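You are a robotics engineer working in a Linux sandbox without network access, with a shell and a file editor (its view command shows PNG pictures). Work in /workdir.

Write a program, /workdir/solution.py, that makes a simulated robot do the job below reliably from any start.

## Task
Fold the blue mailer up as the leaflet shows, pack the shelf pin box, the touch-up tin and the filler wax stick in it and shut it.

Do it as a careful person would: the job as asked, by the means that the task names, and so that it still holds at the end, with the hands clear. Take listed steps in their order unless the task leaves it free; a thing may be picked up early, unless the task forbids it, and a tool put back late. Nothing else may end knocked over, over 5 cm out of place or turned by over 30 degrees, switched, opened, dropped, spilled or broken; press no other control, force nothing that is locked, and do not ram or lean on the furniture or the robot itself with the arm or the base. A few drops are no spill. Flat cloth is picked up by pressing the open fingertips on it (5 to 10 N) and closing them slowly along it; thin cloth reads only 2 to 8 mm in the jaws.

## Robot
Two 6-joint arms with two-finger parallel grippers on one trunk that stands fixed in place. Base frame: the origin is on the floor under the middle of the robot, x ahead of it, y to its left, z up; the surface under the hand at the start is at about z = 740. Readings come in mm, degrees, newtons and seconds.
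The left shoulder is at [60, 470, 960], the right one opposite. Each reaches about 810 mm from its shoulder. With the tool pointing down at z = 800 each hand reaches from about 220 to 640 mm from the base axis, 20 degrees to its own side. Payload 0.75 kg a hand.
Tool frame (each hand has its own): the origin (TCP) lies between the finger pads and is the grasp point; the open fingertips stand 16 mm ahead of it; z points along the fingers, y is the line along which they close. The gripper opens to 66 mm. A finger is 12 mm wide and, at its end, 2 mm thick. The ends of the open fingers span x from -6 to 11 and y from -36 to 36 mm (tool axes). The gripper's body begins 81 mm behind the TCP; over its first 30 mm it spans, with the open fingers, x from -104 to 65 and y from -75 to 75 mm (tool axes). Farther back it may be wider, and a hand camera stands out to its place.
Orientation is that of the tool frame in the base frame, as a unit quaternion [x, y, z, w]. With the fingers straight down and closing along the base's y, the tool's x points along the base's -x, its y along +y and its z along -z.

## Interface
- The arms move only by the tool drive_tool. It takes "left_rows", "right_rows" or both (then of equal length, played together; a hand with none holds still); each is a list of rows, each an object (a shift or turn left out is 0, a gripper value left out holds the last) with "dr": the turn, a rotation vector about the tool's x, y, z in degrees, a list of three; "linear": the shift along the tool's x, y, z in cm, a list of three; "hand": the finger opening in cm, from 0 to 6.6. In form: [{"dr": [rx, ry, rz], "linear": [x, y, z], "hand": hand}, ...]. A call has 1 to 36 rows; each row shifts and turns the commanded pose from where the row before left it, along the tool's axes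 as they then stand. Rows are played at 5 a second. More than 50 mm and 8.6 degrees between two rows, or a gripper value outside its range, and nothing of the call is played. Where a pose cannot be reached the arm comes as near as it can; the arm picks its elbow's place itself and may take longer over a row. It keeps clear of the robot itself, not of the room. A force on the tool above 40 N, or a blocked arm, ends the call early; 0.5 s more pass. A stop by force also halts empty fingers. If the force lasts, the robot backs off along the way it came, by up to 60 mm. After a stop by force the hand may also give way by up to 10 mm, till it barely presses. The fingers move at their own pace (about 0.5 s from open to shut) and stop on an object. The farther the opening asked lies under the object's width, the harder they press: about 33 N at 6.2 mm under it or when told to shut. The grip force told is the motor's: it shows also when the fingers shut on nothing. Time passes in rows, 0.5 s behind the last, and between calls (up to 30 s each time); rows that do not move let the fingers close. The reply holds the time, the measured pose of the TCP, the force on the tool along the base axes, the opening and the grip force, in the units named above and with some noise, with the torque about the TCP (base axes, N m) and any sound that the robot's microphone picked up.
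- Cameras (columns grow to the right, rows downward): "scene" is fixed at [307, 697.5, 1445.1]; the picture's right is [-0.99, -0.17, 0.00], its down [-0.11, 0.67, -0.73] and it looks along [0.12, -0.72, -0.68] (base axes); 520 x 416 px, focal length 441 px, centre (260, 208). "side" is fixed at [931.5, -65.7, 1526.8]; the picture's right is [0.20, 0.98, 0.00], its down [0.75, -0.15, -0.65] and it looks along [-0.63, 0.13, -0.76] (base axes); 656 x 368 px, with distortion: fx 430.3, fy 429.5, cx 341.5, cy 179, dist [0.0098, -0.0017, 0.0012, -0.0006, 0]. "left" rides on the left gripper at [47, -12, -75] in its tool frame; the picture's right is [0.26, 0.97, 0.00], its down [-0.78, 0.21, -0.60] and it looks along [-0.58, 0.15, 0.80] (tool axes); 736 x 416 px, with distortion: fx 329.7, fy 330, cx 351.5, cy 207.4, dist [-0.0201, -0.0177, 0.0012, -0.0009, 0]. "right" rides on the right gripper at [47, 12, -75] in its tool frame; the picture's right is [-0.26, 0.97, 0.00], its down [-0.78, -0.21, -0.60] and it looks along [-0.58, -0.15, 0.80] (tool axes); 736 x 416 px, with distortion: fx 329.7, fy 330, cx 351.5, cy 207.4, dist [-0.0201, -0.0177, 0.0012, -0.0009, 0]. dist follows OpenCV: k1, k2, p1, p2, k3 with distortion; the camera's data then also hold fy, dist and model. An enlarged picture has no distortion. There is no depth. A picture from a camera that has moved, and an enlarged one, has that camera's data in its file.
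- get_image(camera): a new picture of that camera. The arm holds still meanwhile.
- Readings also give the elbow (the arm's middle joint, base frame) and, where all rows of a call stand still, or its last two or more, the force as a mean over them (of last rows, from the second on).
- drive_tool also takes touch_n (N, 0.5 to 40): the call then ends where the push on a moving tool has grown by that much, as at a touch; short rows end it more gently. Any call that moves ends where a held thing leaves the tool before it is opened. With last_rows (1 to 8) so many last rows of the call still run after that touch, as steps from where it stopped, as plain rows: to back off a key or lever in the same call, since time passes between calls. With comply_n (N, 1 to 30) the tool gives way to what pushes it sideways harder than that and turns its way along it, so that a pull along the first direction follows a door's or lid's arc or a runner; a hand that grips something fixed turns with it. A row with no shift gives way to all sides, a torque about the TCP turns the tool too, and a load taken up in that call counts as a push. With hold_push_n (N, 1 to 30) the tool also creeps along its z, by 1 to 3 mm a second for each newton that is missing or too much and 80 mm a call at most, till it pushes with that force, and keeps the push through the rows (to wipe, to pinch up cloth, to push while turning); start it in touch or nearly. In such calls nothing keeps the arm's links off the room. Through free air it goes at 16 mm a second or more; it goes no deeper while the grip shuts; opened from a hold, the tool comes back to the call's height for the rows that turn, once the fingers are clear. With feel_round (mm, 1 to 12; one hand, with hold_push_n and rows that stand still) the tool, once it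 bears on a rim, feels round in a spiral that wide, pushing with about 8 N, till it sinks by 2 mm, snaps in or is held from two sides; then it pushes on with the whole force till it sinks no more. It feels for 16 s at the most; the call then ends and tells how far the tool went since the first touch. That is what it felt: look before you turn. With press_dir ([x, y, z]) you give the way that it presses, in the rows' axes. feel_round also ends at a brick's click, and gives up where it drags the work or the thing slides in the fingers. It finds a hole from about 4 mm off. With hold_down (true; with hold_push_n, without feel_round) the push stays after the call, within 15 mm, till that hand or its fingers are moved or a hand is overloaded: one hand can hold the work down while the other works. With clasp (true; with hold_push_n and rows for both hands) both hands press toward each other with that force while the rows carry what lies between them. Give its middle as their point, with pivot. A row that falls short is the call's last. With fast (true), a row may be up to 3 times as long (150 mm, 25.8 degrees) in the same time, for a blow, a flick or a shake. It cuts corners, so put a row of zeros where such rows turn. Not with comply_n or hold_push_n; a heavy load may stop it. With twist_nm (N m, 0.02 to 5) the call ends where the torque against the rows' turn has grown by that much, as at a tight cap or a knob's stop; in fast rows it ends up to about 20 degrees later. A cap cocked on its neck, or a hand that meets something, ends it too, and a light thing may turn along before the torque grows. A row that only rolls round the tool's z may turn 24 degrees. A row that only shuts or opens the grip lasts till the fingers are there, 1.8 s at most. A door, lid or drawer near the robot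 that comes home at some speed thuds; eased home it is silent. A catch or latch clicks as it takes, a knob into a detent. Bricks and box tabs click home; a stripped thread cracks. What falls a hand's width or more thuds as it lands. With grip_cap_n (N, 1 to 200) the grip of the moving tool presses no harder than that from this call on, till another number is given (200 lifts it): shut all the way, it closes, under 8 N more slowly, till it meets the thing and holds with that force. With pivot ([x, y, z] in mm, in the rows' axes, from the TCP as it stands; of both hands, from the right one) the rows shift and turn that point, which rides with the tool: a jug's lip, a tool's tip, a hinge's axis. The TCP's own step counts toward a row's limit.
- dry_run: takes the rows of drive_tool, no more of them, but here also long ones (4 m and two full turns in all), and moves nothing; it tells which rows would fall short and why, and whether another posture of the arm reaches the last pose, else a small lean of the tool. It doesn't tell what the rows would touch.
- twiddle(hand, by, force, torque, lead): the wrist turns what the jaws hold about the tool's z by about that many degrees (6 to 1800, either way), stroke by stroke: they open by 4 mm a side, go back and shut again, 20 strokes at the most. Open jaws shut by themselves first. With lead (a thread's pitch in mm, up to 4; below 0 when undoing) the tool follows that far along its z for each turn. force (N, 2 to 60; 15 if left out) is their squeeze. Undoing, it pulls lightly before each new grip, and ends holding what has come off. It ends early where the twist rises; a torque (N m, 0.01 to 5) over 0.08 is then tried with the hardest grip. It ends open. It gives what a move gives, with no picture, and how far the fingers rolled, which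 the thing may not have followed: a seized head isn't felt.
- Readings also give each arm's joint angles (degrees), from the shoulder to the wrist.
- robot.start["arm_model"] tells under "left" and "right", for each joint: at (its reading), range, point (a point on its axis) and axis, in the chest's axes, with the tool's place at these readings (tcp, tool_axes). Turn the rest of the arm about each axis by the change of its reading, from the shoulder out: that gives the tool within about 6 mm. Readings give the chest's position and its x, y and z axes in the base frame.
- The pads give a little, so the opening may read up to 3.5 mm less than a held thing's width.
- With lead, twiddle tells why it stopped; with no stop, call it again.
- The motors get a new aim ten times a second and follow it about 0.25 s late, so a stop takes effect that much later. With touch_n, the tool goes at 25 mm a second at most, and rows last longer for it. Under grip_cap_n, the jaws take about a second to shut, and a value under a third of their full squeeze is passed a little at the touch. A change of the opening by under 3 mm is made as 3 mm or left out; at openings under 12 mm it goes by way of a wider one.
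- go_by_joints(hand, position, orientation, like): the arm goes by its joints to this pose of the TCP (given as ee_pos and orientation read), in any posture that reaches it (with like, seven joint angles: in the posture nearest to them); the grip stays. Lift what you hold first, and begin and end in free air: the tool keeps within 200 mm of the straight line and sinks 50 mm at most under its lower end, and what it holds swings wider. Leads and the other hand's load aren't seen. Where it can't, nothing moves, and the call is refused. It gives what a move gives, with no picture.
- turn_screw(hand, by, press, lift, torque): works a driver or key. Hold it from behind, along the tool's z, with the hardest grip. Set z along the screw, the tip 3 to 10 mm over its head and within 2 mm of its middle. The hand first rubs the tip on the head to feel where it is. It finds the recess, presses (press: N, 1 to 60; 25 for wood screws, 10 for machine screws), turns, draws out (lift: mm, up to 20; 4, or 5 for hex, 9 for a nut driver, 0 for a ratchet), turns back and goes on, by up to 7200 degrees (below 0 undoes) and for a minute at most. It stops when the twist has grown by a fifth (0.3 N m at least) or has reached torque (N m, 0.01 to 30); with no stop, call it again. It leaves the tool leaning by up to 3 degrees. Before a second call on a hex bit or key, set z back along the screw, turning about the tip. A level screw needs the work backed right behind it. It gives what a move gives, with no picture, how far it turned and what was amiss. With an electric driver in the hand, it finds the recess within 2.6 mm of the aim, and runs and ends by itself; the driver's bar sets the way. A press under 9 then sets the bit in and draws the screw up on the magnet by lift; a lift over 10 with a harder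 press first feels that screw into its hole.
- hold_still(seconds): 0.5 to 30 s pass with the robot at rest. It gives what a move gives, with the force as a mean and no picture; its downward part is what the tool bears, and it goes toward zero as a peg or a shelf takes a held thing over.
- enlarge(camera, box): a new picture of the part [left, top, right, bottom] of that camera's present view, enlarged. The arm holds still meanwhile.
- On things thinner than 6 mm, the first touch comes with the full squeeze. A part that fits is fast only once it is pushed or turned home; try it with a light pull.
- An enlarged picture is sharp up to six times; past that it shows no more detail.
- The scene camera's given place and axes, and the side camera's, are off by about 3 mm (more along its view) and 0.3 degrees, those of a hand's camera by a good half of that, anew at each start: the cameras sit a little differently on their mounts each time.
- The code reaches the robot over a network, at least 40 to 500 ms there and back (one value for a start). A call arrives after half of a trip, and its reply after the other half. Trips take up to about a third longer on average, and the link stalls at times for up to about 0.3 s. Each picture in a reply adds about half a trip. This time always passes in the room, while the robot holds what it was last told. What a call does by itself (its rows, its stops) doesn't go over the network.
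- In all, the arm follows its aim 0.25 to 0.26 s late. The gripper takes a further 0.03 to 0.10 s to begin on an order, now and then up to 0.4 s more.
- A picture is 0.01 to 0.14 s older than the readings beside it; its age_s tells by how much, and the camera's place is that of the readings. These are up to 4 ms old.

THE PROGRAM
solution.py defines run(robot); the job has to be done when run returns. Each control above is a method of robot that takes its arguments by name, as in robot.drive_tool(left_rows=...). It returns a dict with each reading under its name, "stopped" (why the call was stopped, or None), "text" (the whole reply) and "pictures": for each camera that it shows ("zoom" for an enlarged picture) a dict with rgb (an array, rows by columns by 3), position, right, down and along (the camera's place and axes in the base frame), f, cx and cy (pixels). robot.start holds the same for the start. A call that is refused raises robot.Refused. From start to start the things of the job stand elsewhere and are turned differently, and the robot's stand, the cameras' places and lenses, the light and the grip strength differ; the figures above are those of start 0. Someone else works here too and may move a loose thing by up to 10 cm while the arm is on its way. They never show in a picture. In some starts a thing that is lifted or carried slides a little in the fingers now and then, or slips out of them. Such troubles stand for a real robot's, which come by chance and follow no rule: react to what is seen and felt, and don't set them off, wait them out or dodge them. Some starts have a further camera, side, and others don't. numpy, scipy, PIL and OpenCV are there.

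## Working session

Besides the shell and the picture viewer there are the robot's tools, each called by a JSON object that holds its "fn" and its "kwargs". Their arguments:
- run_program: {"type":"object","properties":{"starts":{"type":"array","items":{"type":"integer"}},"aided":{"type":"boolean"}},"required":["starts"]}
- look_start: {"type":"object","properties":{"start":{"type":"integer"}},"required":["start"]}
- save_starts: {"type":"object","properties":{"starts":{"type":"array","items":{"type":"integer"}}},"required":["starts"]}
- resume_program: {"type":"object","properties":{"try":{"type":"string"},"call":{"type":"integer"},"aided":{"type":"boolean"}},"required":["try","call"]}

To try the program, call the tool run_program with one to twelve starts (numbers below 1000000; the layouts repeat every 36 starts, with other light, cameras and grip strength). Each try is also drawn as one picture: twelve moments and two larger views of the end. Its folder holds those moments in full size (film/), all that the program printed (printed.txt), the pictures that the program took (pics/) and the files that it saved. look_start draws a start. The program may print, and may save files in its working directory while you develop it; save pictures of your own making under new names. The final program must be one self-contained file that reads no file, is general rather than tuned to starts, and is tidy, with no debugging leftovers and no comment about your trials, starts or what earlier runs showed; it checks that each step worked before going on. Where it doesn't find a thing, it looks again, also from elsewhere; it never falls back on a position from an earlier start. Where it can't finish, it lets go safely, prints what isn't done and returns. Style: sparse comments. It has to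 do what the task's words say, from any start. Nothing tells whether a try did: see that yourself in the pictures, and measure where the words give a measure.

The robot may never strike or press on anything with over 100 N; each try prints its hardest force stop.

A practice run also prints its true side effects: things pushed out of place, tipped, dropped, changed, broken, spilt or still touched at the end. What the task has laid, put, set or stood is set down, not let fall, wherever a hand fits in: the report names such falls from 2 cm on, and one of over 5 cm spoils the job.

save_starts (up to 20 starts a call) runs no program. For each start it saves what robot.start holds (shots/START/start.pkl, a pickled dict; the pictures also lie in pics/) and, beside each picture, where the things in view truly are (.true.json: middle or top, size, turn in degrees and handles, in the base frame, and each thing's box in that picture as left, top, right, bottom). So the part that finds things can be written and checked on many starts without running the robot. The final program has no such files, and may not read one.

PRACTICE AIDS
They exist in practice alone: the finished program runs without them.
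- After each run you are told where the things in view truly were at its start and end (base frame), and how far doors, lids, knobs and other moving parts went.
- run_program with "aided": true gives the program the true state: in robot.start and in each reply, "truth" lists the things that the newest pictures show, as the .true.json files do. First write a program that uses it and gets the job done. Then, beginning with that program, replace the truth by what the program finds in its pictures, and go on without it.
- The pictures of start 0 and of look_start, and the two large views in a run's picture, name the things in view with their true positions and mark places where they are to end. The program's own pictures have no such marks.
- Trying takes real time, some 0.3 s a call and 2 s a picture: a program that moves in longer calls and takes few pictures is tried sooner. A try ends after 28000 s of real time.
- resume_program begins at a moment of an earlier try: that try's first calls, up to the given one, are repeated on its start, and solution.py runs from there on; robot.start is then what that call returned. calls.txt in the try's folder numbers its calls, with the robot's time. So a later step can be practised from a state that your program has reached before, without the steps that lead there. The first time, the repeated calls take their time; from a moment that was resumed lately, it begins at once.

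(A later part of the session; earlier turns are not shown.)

```bash
cd /workdir; ls dev; cat solution.py; wc -l dev/*.py
```

```text
__pycache__
cal1.py
cal2.py
cal3.py
cal4.py
core.py
dv.py
exp_w2.py
fake.py
fitcam.py
fr.py
geo.py
iv.py
job.py
job_050.bak
job_055.bak
lay.py
lib.py
off.py
r.sh
rig.py
sheet.py
things.py
u.py
import sys; sys.path.insert(0,'/workdir/dev')
from dv import *
from job import *
def run(robot):
    Job(Spy(robot)).run()
    29 dev/cal1.py
    32 dev/cal2.py
    19 dev/cal3.py
    16 dev/cal4.py
   313 dev/core.py
    77 dev/dv.py
    33 dev/exp_w2.py
    58 dev/fake.py
    25 dev/fitcam.py
    12 dev/fr.py
    34 dev/geo.py
    11 dev/iv.py
   982 dev/job.py
    10 dev/lay.py
    92 dev/lib.py
    41 dev/off.py
   432 dev/rig.py
     9 dev/sheet.py
    74 dev/things.py
    20 dev/u.py
  2319 total
```

```bash
cd /workdir; sed -n 1,520p dev/job.py
```

```text
from things import *
from collections import Counter


UP = vec(0, 0, 1)
NONE = np.zeros(3)
HOME = vec(360, 0, TABLE, 0)
THINGS = [('shelf pin box', (70, 44, 18), 'left', (3, 35, 180), (0, 8)),
          ('touch-up tin', (48, 48, 18), 'left', (0, -46, -90), (15,)),
          ('filler wax stick', (80, 20, 17), 'right', (3, -5, 180), (0, 8))]


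def cos(degrees):
    return np.cos(np.radians(degrees))


def sin(degrees):
    return np.sin(np.radians(degrees))


def lowest_tip(R, gap=OPEN):
    """The lowest point of the open fingers' inner edges, in tool axes."""
    return vec(2 - 6 * np.sign(np.round(R[2, 0], 1)), -gap / 2 * np.sign(R[2, 1]), 16)


def raised(P, height):
    return shifted(P, vec(0, 0, height, 0, 0, 0))


def rest_pose(hand):
    return tip_at(lean(-70 * hand.sign, 10), [330, 330 * hand.sign, 1020])


class Job(Rig):
    def __init__(self, robot):
        super().__init__(robot)
        self.things = [Thing(*row) for row in THINGS]
        self.box, self.angles, self.expected = None, FLAT.copy(), {}
        self.done, self.tried = 0, Counter()

    def locate(self):
        """Finds the flat blank and sets the cameras and the arms right by it."""
        middle = vec(400, 50, TABLE)
        views = [self.mask(self.cameras[name], name, middle) for name in self.fixed]
        for hand in self.hands.values():
            self.reset(hand)
        self.play({hand: self.track(hand, [rest_pose(hand)], speed=35) for hand in self.hands.values()})
        wide = [self.view(name, middle) for name in self.cameras]
        self.box, score = search_blank(views + [v for v in wide if v.name in self.fixed])
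        self.robot.log('search', self.box, round(score, 2))
        self.white = {view.name: table_colour(view, self.box) for view in wide}
        views = [view for view in (self.view(name, self.extent(FLAT)) for name in self.fixed) if view]
        fit = Fit(views, self.box, FLAT, 10, FLAT, (3, 0.005), (14, 10, 7, 5, 3, 2, 2))
        self.robot.log('fit', fit.pose, round(fit.share, 2), fit.matched.sum(), self.robot.state())
        if score < 0.5 or fit.share < 0.5:
            raise Stuck('the blank is not found')
        self.box = fit.pose
        for view in views:
            self.cameras[view.name].pose = view.pose
        for hand in self.hands.values():
            self.survey(hand)
        return True

    def at(self, u, v, w):
        return apply(self.origin(), [u, v, w])

    def origin(self):
        return placed(self.box)

    def put(self, R, point, tip=(2, 0, 16)):
        return self.origin() @ tip_at(R, point, tip)

    def extent(self, angles, margin=35):
        X = np.vstack([apply(M, corners) for M, corners in zip(BLANK.frames(self.box, angles), BLANK.corners)])
        return np.vstack([X + margin * way for way in np.vstack([np.eye(3), -np.eye(3)[:2]])])

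    def expect(self, angles):
        self.expected.update({BLANK.index[name]: angle for name, angle in angles.items()})

    def look(self):
        """Measures the box's pose and folds, most widely those that have been worked on."""
        expected, self.expected = self.expected, {}
        angles, sd = self.angles.copy(), np.full(len(FLAT), 1.)
        angles[list(expected)], sd[list(expected)] = list(expected.values()), 5
        for _ in range(3):
            extent = np.vstack([self.extent(angles), self.extent(self.angles)])
            names = self.fixed + [hand.name for hand in self.hands.values() if self.parked(hand)]
            views = [view for view in (self.view(name, extent) for name in names) if view]
            match, before = Match(views, self.at(30, 0, 40)), self.box
            pose, angles = max(product((before, match.shift(before, angles)), (angles, self.angles)),
                               key=lambda guess: match.score(*guess))
            for reaches in ((10, 7, 5, 3), (5, 4, 3, 2, 2)):
                fit = Fit(views, pose, angles, 6, sd, (0.3, 0.0005), reaches)
                pose, angles = fit.pose, match.scan(fit.pose, fit.angles, expected)
            fit = Fit(views, pose, angles, 3, sd, (0.3, 0.0005), (4, 3, 2, 2))
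            self.box, self.angles, angles = fit.pose, fit.angles, fit.angles
            self.looked(views, fit, expected)
            if norm((self.box - before)[:2]) < 25:
                break

    def angle(self, name):
        return self.angles[BLANK.index[name]]

    def press(self, hand, R, u, v, force=18, grip=OPEN):
        corner = (2 - 6 * np.sign(round(R[2, 0], 1)), 0, 16)
        self.move(hand, self.put(R, [u, v, 12], corner), speed=15, grip=grip)
        self.move(hand, self.put(R, [u, v, 3], corner), self.put(R, [u, v, 2.5], corner),
                  push=[NONE, -force * UP], speed=4)

    def ease(self, hand, rise=15):
        P = hand.pose(hand.aim)
        self.move(hand, P, *[shifted(P, vec(0, 0, h, 0, 0, 0)) for h in (4, 12, rise)], speed=20)

    def hold_box(self, hand, grip=8):
        """Holds the floor down on the hand's own side, leaving the other side free."""
        self.hold_floor(hand, 0, 49 * hand.sign, lean(90 * hand.sign, -8), grip=grip)

    def hold_middle(self, hand):
        """Holds the tray down by its floor, clear of the lid's flaps."""
        self.hold_floor(hand, -8, 24 * hand.sign, lean(-90 * hand.sign, 7, 90 * hand.sign), grip=36)

    def withdraw(self, hand):
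        P, outward = hand.pose(hand.aim), self.origin()[:3, 1] * hand.sign
        self.move(hand, P, *[shifted(P, np.r_[out * outward + up * UP, NONE])
                             for out, up in ((0, 4), (0, 15), (18, 66), (70, 110))])

    def scoop(self, hand, R, hinge, out, radius, goal=55, force=8.5):
        """Lifts a flat flap by pressing a fingertip against its edge."""
        hinge, out, tip = vec(*hinge, 0), vec(*out, 0), lowest_tip(R)

        def way(angle):
            return cos(angle) * out + sin(angle) * UP

        def at(angle, r, up=0):
            return self.put(R, hinge + r * way(angle) + up * UP, tip)

        def push(angle, up):
            return self.origin()[:3, :3] @ (up * UP - force * way(angle))

        self.swing(hand, at(0, radius + 10, 70), OPEN)
        self.move(hand, at(0, radius + 5, 12))
        self.move(hand, at(0, radius + 5), push=-4 * UP, speed=4)
        self.move(hand, at(0, radius), push=push(0, -3), speed=2)
        miss = (self.where(hand, tip) - hinge) @ out - radius
        self.robot.log('miss', round(miss, 1), self.where(hand, tip), hand.force)
        hinge += np.clip(miss, -3, 3) * out
        self.move(hand, at(0.1 * goal, radius), at(0.25 * goal, radius), push=[push(3, 1), push(6, 1.5)], speed=5)
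        arc = np.linspace(0.45 * goal, goal, 4)
        self.move(hand, *[at(angle, radius) for angle in arc], push=[push(angle / 2, 0) for angle in arc], speed=8)
        self.robot.log('scoop', self.where(hand, tip), hand.force, self.robot.state())
        self.call('hold_still', seconds=3)
        self.move(hand, at(goal - 6, radius + 8), at(0.55 * goal, radius + 28))

    def crack_front(self):
        """One finger holds the floor down beside the crease while the other lifts the wall by its notch."""
        hand, press = self.left, -16 * UP

        def at(turn, gap, inside, w=3):
            return self.put(rot([0, 1, 0], turn) @ lean(-90, 27), [inside - 54, 2.5, w], (8, gap / 2, 16))

        self.swing(hand, at(-2.6, OPEN, 12, 90), OPEN)
        self.move(hand, at(-2.6, OPEN, 12, 12), speed=15)
        self.move(hand, *[at(-2.6, OPEN, 12)] * 2, push=[NONE, press], speed=4)
        self.move(hand, *[at(-2.6, 61, 12)] * 5, push=press, grip=42, grip_cap_n=12)
        hand.spot, span = vec(8, 28, 16), hand.gap - 3
        self.move(hand, at(40, span, 10), push=press, speed=21)
        hand.spot = Hand.spot
        self.move(hand, at(40, span, 10, 5), at(37, span + 4, 8, 12), at(20, OPEN, -1, 14), at(0, OPEN, 0, 30),
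                  grip=[span + 3, span + 6, OPEN, OPEN], speed=15)

    def set_crease(self, hand, pose, push, goal, reached):
        """Leans on a fold till it has reached the goal, and holds it there so that the crease sets."""
        aim, held = goal, 0
        for _ in range(12):
            self.call('hold_still', seconds=4)
            angle = reached()
            self.robot.log('crease', round(angle), aim, hand.force, self.robot.state())
            held += angle > goal - 4
            if held == 3:
                break
            if abs(angle - goal) > 2:
                aim += np.clip(goal - angle, -4, 2.5)
                self.move(hand, pose(aim), push=push, speed=5)

    def push_front(self, goal):
        hand, rest, R, axes = self.left, self.angle('front'), lean(-90, 30), self.origin()[:3, :3]

        def gap(angle):
            return np.interp(angle, [60, 120], [OPEN, 32])

        def at(angle, clear=0):
            r, drop = np.interp(angle, [80, 105], [61.3, 47]), np.interp(angle, [80, 105], [13, 0])
            point = [-54 - r * cos(angle) - 1.5 * sin(angle) - clear, 30, max(2, r * sin(angle) + 1.5 - 1.5 * cos(angle) - drop)]
            return self.put(R, point, (8, -gap(angle) / 2, 16))

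        def push(angle):
            return axes @ vec(np.interp(angle, [30, 70, 150], [8, 4, 3]), 0, np.interp(angle, [30, 90, 150], [2, 0, -5]))

        def reached():
            u, _, w = self.where(hand, (8, -hand.gap / 2, 16))
            return np.degrees(np.arctan2(w - 1.5, -54 - u)) + 2

        self.swing(hand, raised(at(rest, 7), 70), gap(rest))
        self.move(hand, raised(at(rest, 7), 25), at(rest, 7), speed=12)
        arc = np.r_[np.arange(rest, goal - 5, 10), goal]
        self.move(hand, *map(at, arc), push=[push(a) for a in arc], grip=gap(arc), speed=8, grip_cap_n=200)
        self.set_crease(hand, at, push(goal), goal, reached)
        arc = [130, 110, 90, 75]
        self.move(hand, *map(at, arc), shifted(at(75), vec(0, 0, 50, 0, 0, 0)), grip=gap(arc + [75]), speed=15)

    def crack_wing(self):
        holder, R = lean(80, 35), lean(-90, 25, -90)
        self.swing(self.right, self.put(holder, [172, -35, 90]), OPEN)
        self.press(self.right, holder, 172, -35, 22)
        self.swing(self.left, self.put(R, [174, 145, 90], lowest_tip(R)), OPEN)
        self.scoop(self.left, R, (174, 82), (0, 1), 52.3)
        self.ease(self.right, 90)

    def hold_floor(self, hand, u, v, R, force=20, grip=OPEN):
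        self.swing(hand, self.put(R, [u, v, 100]), grip)
        self.press(hand, R, u, v, force, grip)

    def lift_lid(self):
        hand, tip = self.left, (2, 33, 16)

        def under(back):
            lid = back + min(0.5 * back, 12)
            point = [54 + 61 * cos(back) + 60 * cos(lid), 80, 61 * sin(back) + 60 * sin(lid)]
            return self.put(lean(-90, 57, min(0, 1.1 * back - 90)), point, tip)

        self.swing(hand, self.put(lean(-90, 55, -90), [174, 160, 90], tip), OPEN)
        self.move(hand, self.put(lean(-90, 55, -90), [174, 146, 12], tip))
        self.move(hand, *[self.put(lean(-90, 55, -90), [174, v, w], tip) for v, w in ((140, 2), (120, 2), (96, 3))], speed=8)
        self.robot.log('under', self.where(hand, tip), self.robot.state())
        self.move(hand, *[under(back) for back in (10, 25, 40, 55, 70, 84)], speed=10)
        self.robot.log('lifted', self.where(hand, tip), self.robot.state())
        away = shifted(under(33), np.r_[self.origin()[:3, 1] * 75, 0, 0, 0])
        self.call('hold_still', seconds=6)
        self.move(hand, under(70), under(50), under(33), away)

    def lid_grip(self, back, lid, depth=0):
        """The left hand on the lid from the side; lid is its angle to the table."""
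        along, face = vec(cos(lid), 0, sin(lid)), vec(-sin(lid), 0, cos(lid))
        z = vec(0, -cos(25), 0) - sin(25) * along
        point = vec(54 + 60.8 * cos(back), 62, 1.5 + 60.8 * sin(back)) + 42 * along + depth * z
        return self.put(np.c_[np.cross(-face, z), -face, z], point)

    def fold_back(self, goal):
        """Holds the lid and drives the back wall over with it, leaving the lid bent back out of the way."""
        hand, rest, at, axes = self.left, self.angle('back'), self.lid_grip, self.origin()[:3, :3]
        lid = rest + self.angle('lid')

        def reached():
            w = self.where(hand, (2, 0, 16))[2] - 1.5 - 42 * sin(80)
            return 180 - np.degrees(np.arcsin(np.clip(w / 60.8, 0, 1)))

        self.swing(hand, raised(at(rest, lid, -125), 50), OPEN)
        self.move(hand, at(rest, lid, -95))
        self.move(hand, at(rest, lid), speed=12)
        self.move(hand, *[at(rest, lid)] * 4, grip=0, grip_cap_n=200)
        self.robot.log('in', hand.gap, self.robot.state())
        stages = [(max(rest, back), lid) for back, lid in ((70, 40), (90, 30), (105, 22), (120, 20))]
        self.move(hand, *[at(*s) for s in stages], push=[axes @ vec(-sin(b), 0, cos(b)) * b / 25 for b, _ in stages], speed=8)
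        self.call('hold_still', seconds=10)
        self.robot.log('lid', hand.gap, hand.force, self.robot.state())
        self.move(hand, at(130, 50), push=axes @ vec(-2, 0, -6), speed=8)
        self.ease(self.right, 30)
        self.move(self.right, shifted(self.right.pose(self.right.aim), vec(-20, -90, 110, 0, 0, 0)))
        self.robot.log('free', hand.gap, hand.force, self.robot.state())
        self.move(hand, at(140, 70), at(goal, 80), push=-7 * UP, speed=6)
        self.set_crease(hand, lambda back: at(back, 80), -7 * UP, goal, reached)
        self.move(hand, at(135, 75), at(120, 65), at(105, 50), speed=10)
        self.move(hand, at(95, 40), at(95, 40, -95), grip=OPEN, speed=12)

    def ear_pose(self, hand, end, angle, clear=0):
        """The shut fingertips against an ear; end is -1 at the front wall and 1 at the back wall."""
        s, wall = hand.sign, self.angle('back' if end > 0 else 'front')
        r, off = np.interp(angle, [-30, 100], [38, 33]), 4 + clear
        out, side = 22 / np.tan(np.radians(wall)) - r * sin(angle) + off * cos(angle), r * cos(angle) + off * sin(angle)
        azimuth = np.interp(angle, [-30, 90, 160], [112, 85, 68] if end > 0 else [80, 92, 108])
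        roll = np.interp(angle, [-30, 90], [-35, 0]) * (end < 0)
        return self.put(lean(-s * azimuth, 54, s * roll), [end * (54 + out), s * (90 + side), 22])

    def fold_ear(self, hand, end, goal):
        rest = self.angle('%s %s ear' % (hand.name, 'back' if end > 0 else 'front'))
        axes, s = self.origin()[:3, :3], hand.sign

        def at(angle, clear=0, aside=0, up=0):
            return shifted(self.ear_pose(hand, end, angle, clear), np.r_[axes @ vec(0, s * aside, up), NONE])

        def push(angle):
            return axes @ vec(-end * cos(angle), -s * sin(angle), 0) * np.interp(angle - rest, [0, 120], [0, 3])

        self.swing(hand, at(rest, 20, 50, 60), 0)
        self.move(hand, at(rest, 20, 40, 3), at(rest, 20), speed=12)
        arc = np.r_[np.arange(rest, goal - 7, 15), goal]
        self.move(hand, *map(at, arc), push=[push(a) for a in arc], speed=10)
        self.robot.log('ear', self.where(hand, (2, 0, 16)), hand.force, self.robot.state())
        self.call('hold_still', seconds=12)
        self.robot.log('held', self.where(hand, (2, 0, 16)), hand.force, self.robot.state())
        self.move(hand, at(130), at(100), at(75), at(75, 0, 45, 60), speed=15)

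    def right_wall(self, hand, end):
        """Draws a wall upright by its ear, which slips in the light grip once it stands on the floor."""
        s = hand.sign

        def at(u, w):
            return self.put(rot([0, 1, 0], -10) @ lean(-90 * s, 5, -90 * s), [end * u, 89 * s, w])

        self.swing(hand, at(31, 100), 32)
        self.move(hand, at(31, 45), speed=12)
        self.move(hand, *[at(31, 45)] * 5, grip=0, grip_cap_n=4)
        self.robot.log('on ear', self.where(hand, (2, 0, 16)), hand.gap, hand.force, self.robot.state())
        self.move(hand, at(23, 41), at(17, 34), push=self.origin()[:3, :3] @ vec(-2 * end, 0, -2), speed=4)
        self.robot.log('drawn', self.where(hand, (2, 0, 16)), hand.gap, hand.force, self.robot.state())
        self.move(hand, *[at(17, 34)] * 2, grip=26, grip_cap_n=200)
        self.move(hand, at(15, 100))

    def roll_pose(self, hand, outer, top, inner, along, tilt, outside=0):
        """One fingertip on a side's inner wall, the other at the given distance from the box's middle."""
        s, turn = hand.sign, outer + top + inner

        def way(angle):
            return vec(cos(angle), sin(angle))

        end = vec(93.3, 1.5) + 61 * way(outer) + 6.8 * way(outer + top) + 59.6 * way(turn) + 1.5 * way(turn - 90)
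        tip = end - (59.6 - along) * way(max(turn, 113 - tilt)) + 2 * way(-tilt) * np.interp(turn, [120, 180], [1, 0])
        gap = max(outside - tip[0], 0) / cos(tilt)
        R = rot([0, 1, 0], -10) @ lean(-90 * s, tilt, -90 * s)
        return self.put(R, [2, s * tip[0], max(tip[1], 4.5 + turn / 60)], (2, -s * gap / 2, 16)), gap

    def roll_side(self, hand):
        def follow(*stages, speed):
            poses, gaps = zip(*[self.roll_pose(hand, *stage) for stage in stages])
            self.move(hand, *poses, grip=gaps, speed=speed)
            self.robot.log('roll', stages[-1], hand.gap, hand.force, self.robot.state())

        entry, aside = self.roll_pose(hand, 0, 10, 0, 42, 42)[0], np.r_[self.origin()[:3, 1] * hand.sign, 0, 0, 0]
        self.swing(hand, raised(shifted(entry, 30 * aside), 80), 0)
        self.move(hand, raised(shifted(entry, 30 * aside), 30))
        self.move(hand, shifted(entry, 18 * aside), entry, speed=8)
        follow(*[(outer, 16, 4, 42, 44) for outer in (4, 16, 32, 48, 64, 80)], speed=10)
        follow((66, 16, 4, 30, 46), (64, 16, 4, 13, 46, 138), (78, 16, 4, 13, 44, 124), (90, 16, 4, 13, 42, 108), speed=8)
        follow((91, 32, 8, 13, 40, 106), (91, 54, 8, 13, 38, 104), speed=4)
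        follow((90, 56, 8, 28, 32, 103), (90, 59, 10, 42, 26, 103), speed=5)
        follow((90, 70, 12, 42, 24, 102), (90, 81, 14, 42, 20, 100), (90, 90, 20, 42, 16, 98), speed=10)
        for stage in ((90, 92, 28, 42, 12, 97), (90, 92, 43, 45, 9, 97), (90, 92, 58, 50, 6, 97), (90, 90, 72, 54, 4, 96)):
            follow(stage, speed=6)
            if hand.force[2] > 22:
                raise Stuck('blocked')
        self.seat_tabs(hand)

    def astride(self, hand, w, v=90, tilt=2):
        return self.put(rot([0, 1, 0], -8) @ lean(-90 * hand.sign, tilt, -90 * hand.sign), [0, v * hand.sign, w])

    def seat_tabs(self, hand):
        """Squeezes the inner wall home at its foot, then drags it down till its tabs click into their slots."""
        self.heard = ''
        for w in (9, 6, 5, 5):
            self.move(hand, *[self.astride(hand, w, v) for v in (86, 89, 90, 90, 90)], grip=0)
            self.robot.log('squeeze', hand.gap, hand.force, self.heard, self.robot.state())
            if hand.gap < 4:
                raise Stuck('the side wall is not in the fingers')
            if hand.gap < 10:
                break
            self.move(hand, *[self.astride(hand, w, 84)] * 2, grip=27)
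        else:
            raise Stuck('not home')
        self.move(hand, *[self.astride(hand, w)] * 6, grip=0, grip_cap_n=4)
        self.robot.log('light', hand.gap, hand.force, self.heard, self.robot.state())
        for squeeze in (14, 17, 19, 20):
            if self.heard.count('click') >= 2:
                break
            self.move(hand, self.astride(hand, 30), speed=10)
            self.move(hand, *[self.astride(hand, 30)] * 4, grip=0, grip_cap_n=squeeze)
            self.move(hand, *[self.astride(hand, w) for w in (30, 22, 16, 16, 16)], push=-1.5 * squeeze * UP, speed=3)
            self.robot.log('drag', hand.gap, self.where(hand, (2, 0, 16)), hand.force, self.heard, self.robot.state())
            self.move(hand, *[self.astride(hand, 14)] * 6, grip=0, grip_cap_n=4)
            self.robot.log('light', hand.gap, hand.force, self.heard, self.robot.state())
        self.move(hand, *[self.astride(hand, w) for w in (14, 14, 100)], grip=26, grip_cap_n=200)

    def press_rim(self, hand):
        R = lean(-90 * hand.sign, 0)
        self.swing(hand, self.put(R, [0, 86 * hand.sign, 95]), 50)
        self.move(hand, *[self.put(R, [0, 86 * hand.sign, w]) for w in (72, 65, 64, 64, 64)],
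                  push=[NONE, NONE] + [-22 * UP] * 3, speed=6)
        self.robot.log('rim', self.where(hand, (2, 0, 16)), hand.force, self.heard, self.robot.state())
        self.ease(hand, 40)

    def crack_side(self, hand):
        s = hand.sign
        self.scoop(hand, lean(-90 * s, 8, -90 * s), (0, 128 * s), (0, s), 92.7, 34, 6.5)

    def lid_axes(self, slope):
        """Along the lid, to the left, and away from the lid's inner face."""
        return self.origin() @ frame(rot([0, 1, 0], -slope), [54, 0, 62.3])

    def lid_slope(self):
        return self.angle('back') + self.angle('lid')

    def from_side(self, hand, slant, point, tip=(2, 0, 16)):
        """A pose in the lid's axes with the jaws square to the lid."""
        y, z = -hand.sign * UP, vec(-sin(slant), -hand.sign * cos(slant), 0)
        return tip_at(np.c_[np.cross(y, z), y, z], point, tip)

    def bend_flap(self, hand, grasp, hinge, axis, rest, goal):
        """Takes one of the lid's flaps between the jaws and turns it about its hinge."""
        lid = self.lid_axes(self.lid_slope())

        def at(angle, back=0):
            return lid @ about(axis, vec(*hinge), angle) @ grasp @ frame(np.eye(3), [0, 0, -back])

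        self.swing(hand, raised(at(rest, 85), 60), 40)
        self.move(hand, at(rest, 65), at(rest), speed=15)
        self.move(hand, *[at(rest)] * 4, grip=0, grip_cap_n=200)
        self.robot.log('flap', hand.gap, hand.force, self.robot.state())
        self.move(hand, *[at(angle) for angle in np.linspace(rest, goal, 9)[1:]], speed=15)
        self.robot.log('bent', hand.gap, hand.force, self.robot.state())
        self.call('hold_still', seconds=3)
        self.move(hand, at(0.85 * goal), at(0.7 * goal), speed=15)
        self.move(hand, at(0.6 * goal), at(0.6 * goal), at(0.55 * goal, 70), grip=35, speed=15)

    def bend_tuck(self, hand, goal=108):
        grasp = self.from_side(hand, 17, [132, 42 * hand.sign, 0]) @ frame(rot([0, 0, 1], 180), [4, 0, 0])
        self.bend_flap(hand, grasp, (104.3, 0, 0), (0, -1, 0), self.angle('tuck'), goal)

    def bend_wing(self, hand, goal=102):
        s = hand.sign
        self.bend_flap(hand, self.from_side(hand, 22, [52, 95 * s, 0]), (0, 82 * s, 0), (s, 0, 0),
                       self.angle(hand.name + ' wing'), goal)

    def wing_pose(self, hand, angle, clear=0):
        """One fingertip on the wing's back, the other behind the lid."""
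        s, r = hand.sign, 38
        v, n = 82 + r * cos(angle) + 1.5 * sin(angle) + clear, r * sin(angle) - 1.5 * cos(angle)
        gap = n + np.interp(angle, [85, 115], [12, 1.5])
        return self.lid_axes(self.lid_slope()) @ self.from_side(hand, 22, [58, s * v, n], (2, -s * gap / 2, 16)), gap

    def squeeze_wing(self, hand, goal):
        rest = self.angle(hand.name + ' wing')
        start, gap = self.wing_pose(hand, rest, 30)
        self.swing(hand, shifted(start, vec(0, 25 * hand.sign, 50, 0, 0, 0)), gap)
        self.move(hand, start)
        poses, gaps = zip(*[self.wing_pose(hand, angle) for angle in np.linspace(rest, goal, 8)])
        self.move(hand, *poses, grip=gaps, speed=8)
        self.robot.log('wing', hand.gap, hand.force, self.robot.state())
        self.call('hold_still', seconds=12)
        self.robot.log('held', hand.gap, hand.force, self.robot.state())
        poses, gaps = zip(*[self.wing_pose(hand, *stage) for stage in ((130, 0), (110, 0), (85, 0), (85, 50))])
        self.move(hand, *poses, grip=gaps, speed=12)

    def hold_rim(self, hand):
        """Holds the box down by a side wall's outer corner, clear of the lid."""
        s = hand.sign

        def at(v, w):
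            return self.put(lean(-90 * s, 45, -90 * s), [-5, s * v, w], (2, -s * 4.5, 16))

        self.swing(hand, at(135, 120), 9)
        self.move(hand, at(105, 69), at(89, 67.5), speed=10)
        self.move(hand, at(89, 64), at(89, 63.5), push=[NONE, -20 * UP], speed=4)

    def lid_pose(self, hand, slope, along, pitch, gap, tuck=None):
        """One fingertip behind the lid; the other is beyond its end, or bends the tuck as far as given."""
        s, way, face = hand.sign, vec(cos(slope), 0, sin(slope)), vec(-sin(slope), 0, cos(slope))
        R = rot([0, 1, 0], -pitch) @ lean(-90 * s, 32)
        tip = along * way - np.interp(slope, [30, 95], [9.5, 1.5]) * face
        if tuck is not None:
            normal = vec(sin(slope + tuck), 0, -cos(slope + tuck))
            gap = ((104.3 * way - tip) @ normal + 2.5) / (-s * R[:, 1] @ normal)
        return self.put(R, tip + [54, 20 * s, 62.3], (8, s * gap / 2, 16)), gap

    def close_lid(self, hand):
        def follow(*stages, **options):
            poses, gaps = zip(*[self.lid_pose(hand, *stage) for stage in stages])
            self.move(hand, *poses, grip=gaps, **options)
            self.robot.log('lid', stages[-1][0], hand.gap, hand.force, self.heard, self.robot.state())
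            if norm(hand.force) > 28:
                raise Stuck('blocked')

        rest, self.heard = self.lid_slope(), ''
        start = shifted(self.lid_pose(hand, rest, 102, 0, 50)[0], np.r_[self.origin()[:3, :3] @ vec(20, 0, 0), NONE])
        self.swing(hand, start @ frame(np.eye(3), [0, 0, -90]), 50)
        self.move(hand, start, speed=12)
        follow(*[(slope, np.interp(slope, [30, 90], [102, 95]), 0, np.interp(slope, [45, 80], [40, OPEN]))
                 for slope in np.linspace(rest, 100, 7)], speed=10)
        follow((112, 95, -3, OPEN), (124, 95, -7, OPEN), (136, 93, -10, OPEN), speed=6)
        follow((136, 92, -10, 44), (137, 90, -8, 44), speed=2)
        follow((138, 80, -2, 0, 68), (140, 70, 4, 0, 92), (143, 58, 12, 0, 126), speed=4)
        follow((148, 53, 13, 0, 125), (153, 49, 13, 0, 121), (158, 46, 13, 0, 117), speed=4)
        follow((160, 50, 12, OPEN), (166, 68, 5, OPEN), (173, 76, 0, OPEN), speed=4)
        follow((180, 78, 0, OPEN), (182, 78, 0, OPEN), speed=4, push=[NONE, -8 * UP])
        self.call('hold_still', seconds=15)
        self.robot.log('shut', hand.force, self.heard, self.robot.state())
        self.ease(hand, 60)

    def where(self, hand, tip):
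        return apply(inv(self.origin()) @ hand.pose(), tip)

    def parked(self, hand):
        return strides(hand.pose(hand.aim), rest_pose(hand), 25, 8) == 1

    def park(self, hand):
        if not self.parked(hand):
            self.swing(hand, rest_pose(hand), OPEN)

    def survey(self, hand):
        s, sightings = hand.sign, []
        for azimuth, tilt, roll, u, v, height in [(70, 5, 0, 40, 30, 210), (40, 25, 0, 70, 20, 130),
                                                  (90, 30, 80, 0, 80, 150), (50, 10, 130, 20, 90, 200),
                                                  (100, 40, -80, 90, 70, 130), (30, 35, -130, 50, 90, 170),
                                                  (80, 15, -60, 110, 40, 190), (60, 45, 60, 20, 60, 110)]:
            R = lean(-s * azimuth, tilt, s * roll)
            sight = R @ [-0.5, 0.15 * s, 0.85]
            eye = self.at(u, s * v, 0) + sight * (height + 70) / sight[2]
            P = tip_at(R, eye, (47, -12 * s, -75))
            P[0, 3] = np.clip(P[0, 3], 260, 520)
            for _ in range(6):
                if hand.reaches(P):
                    break
```

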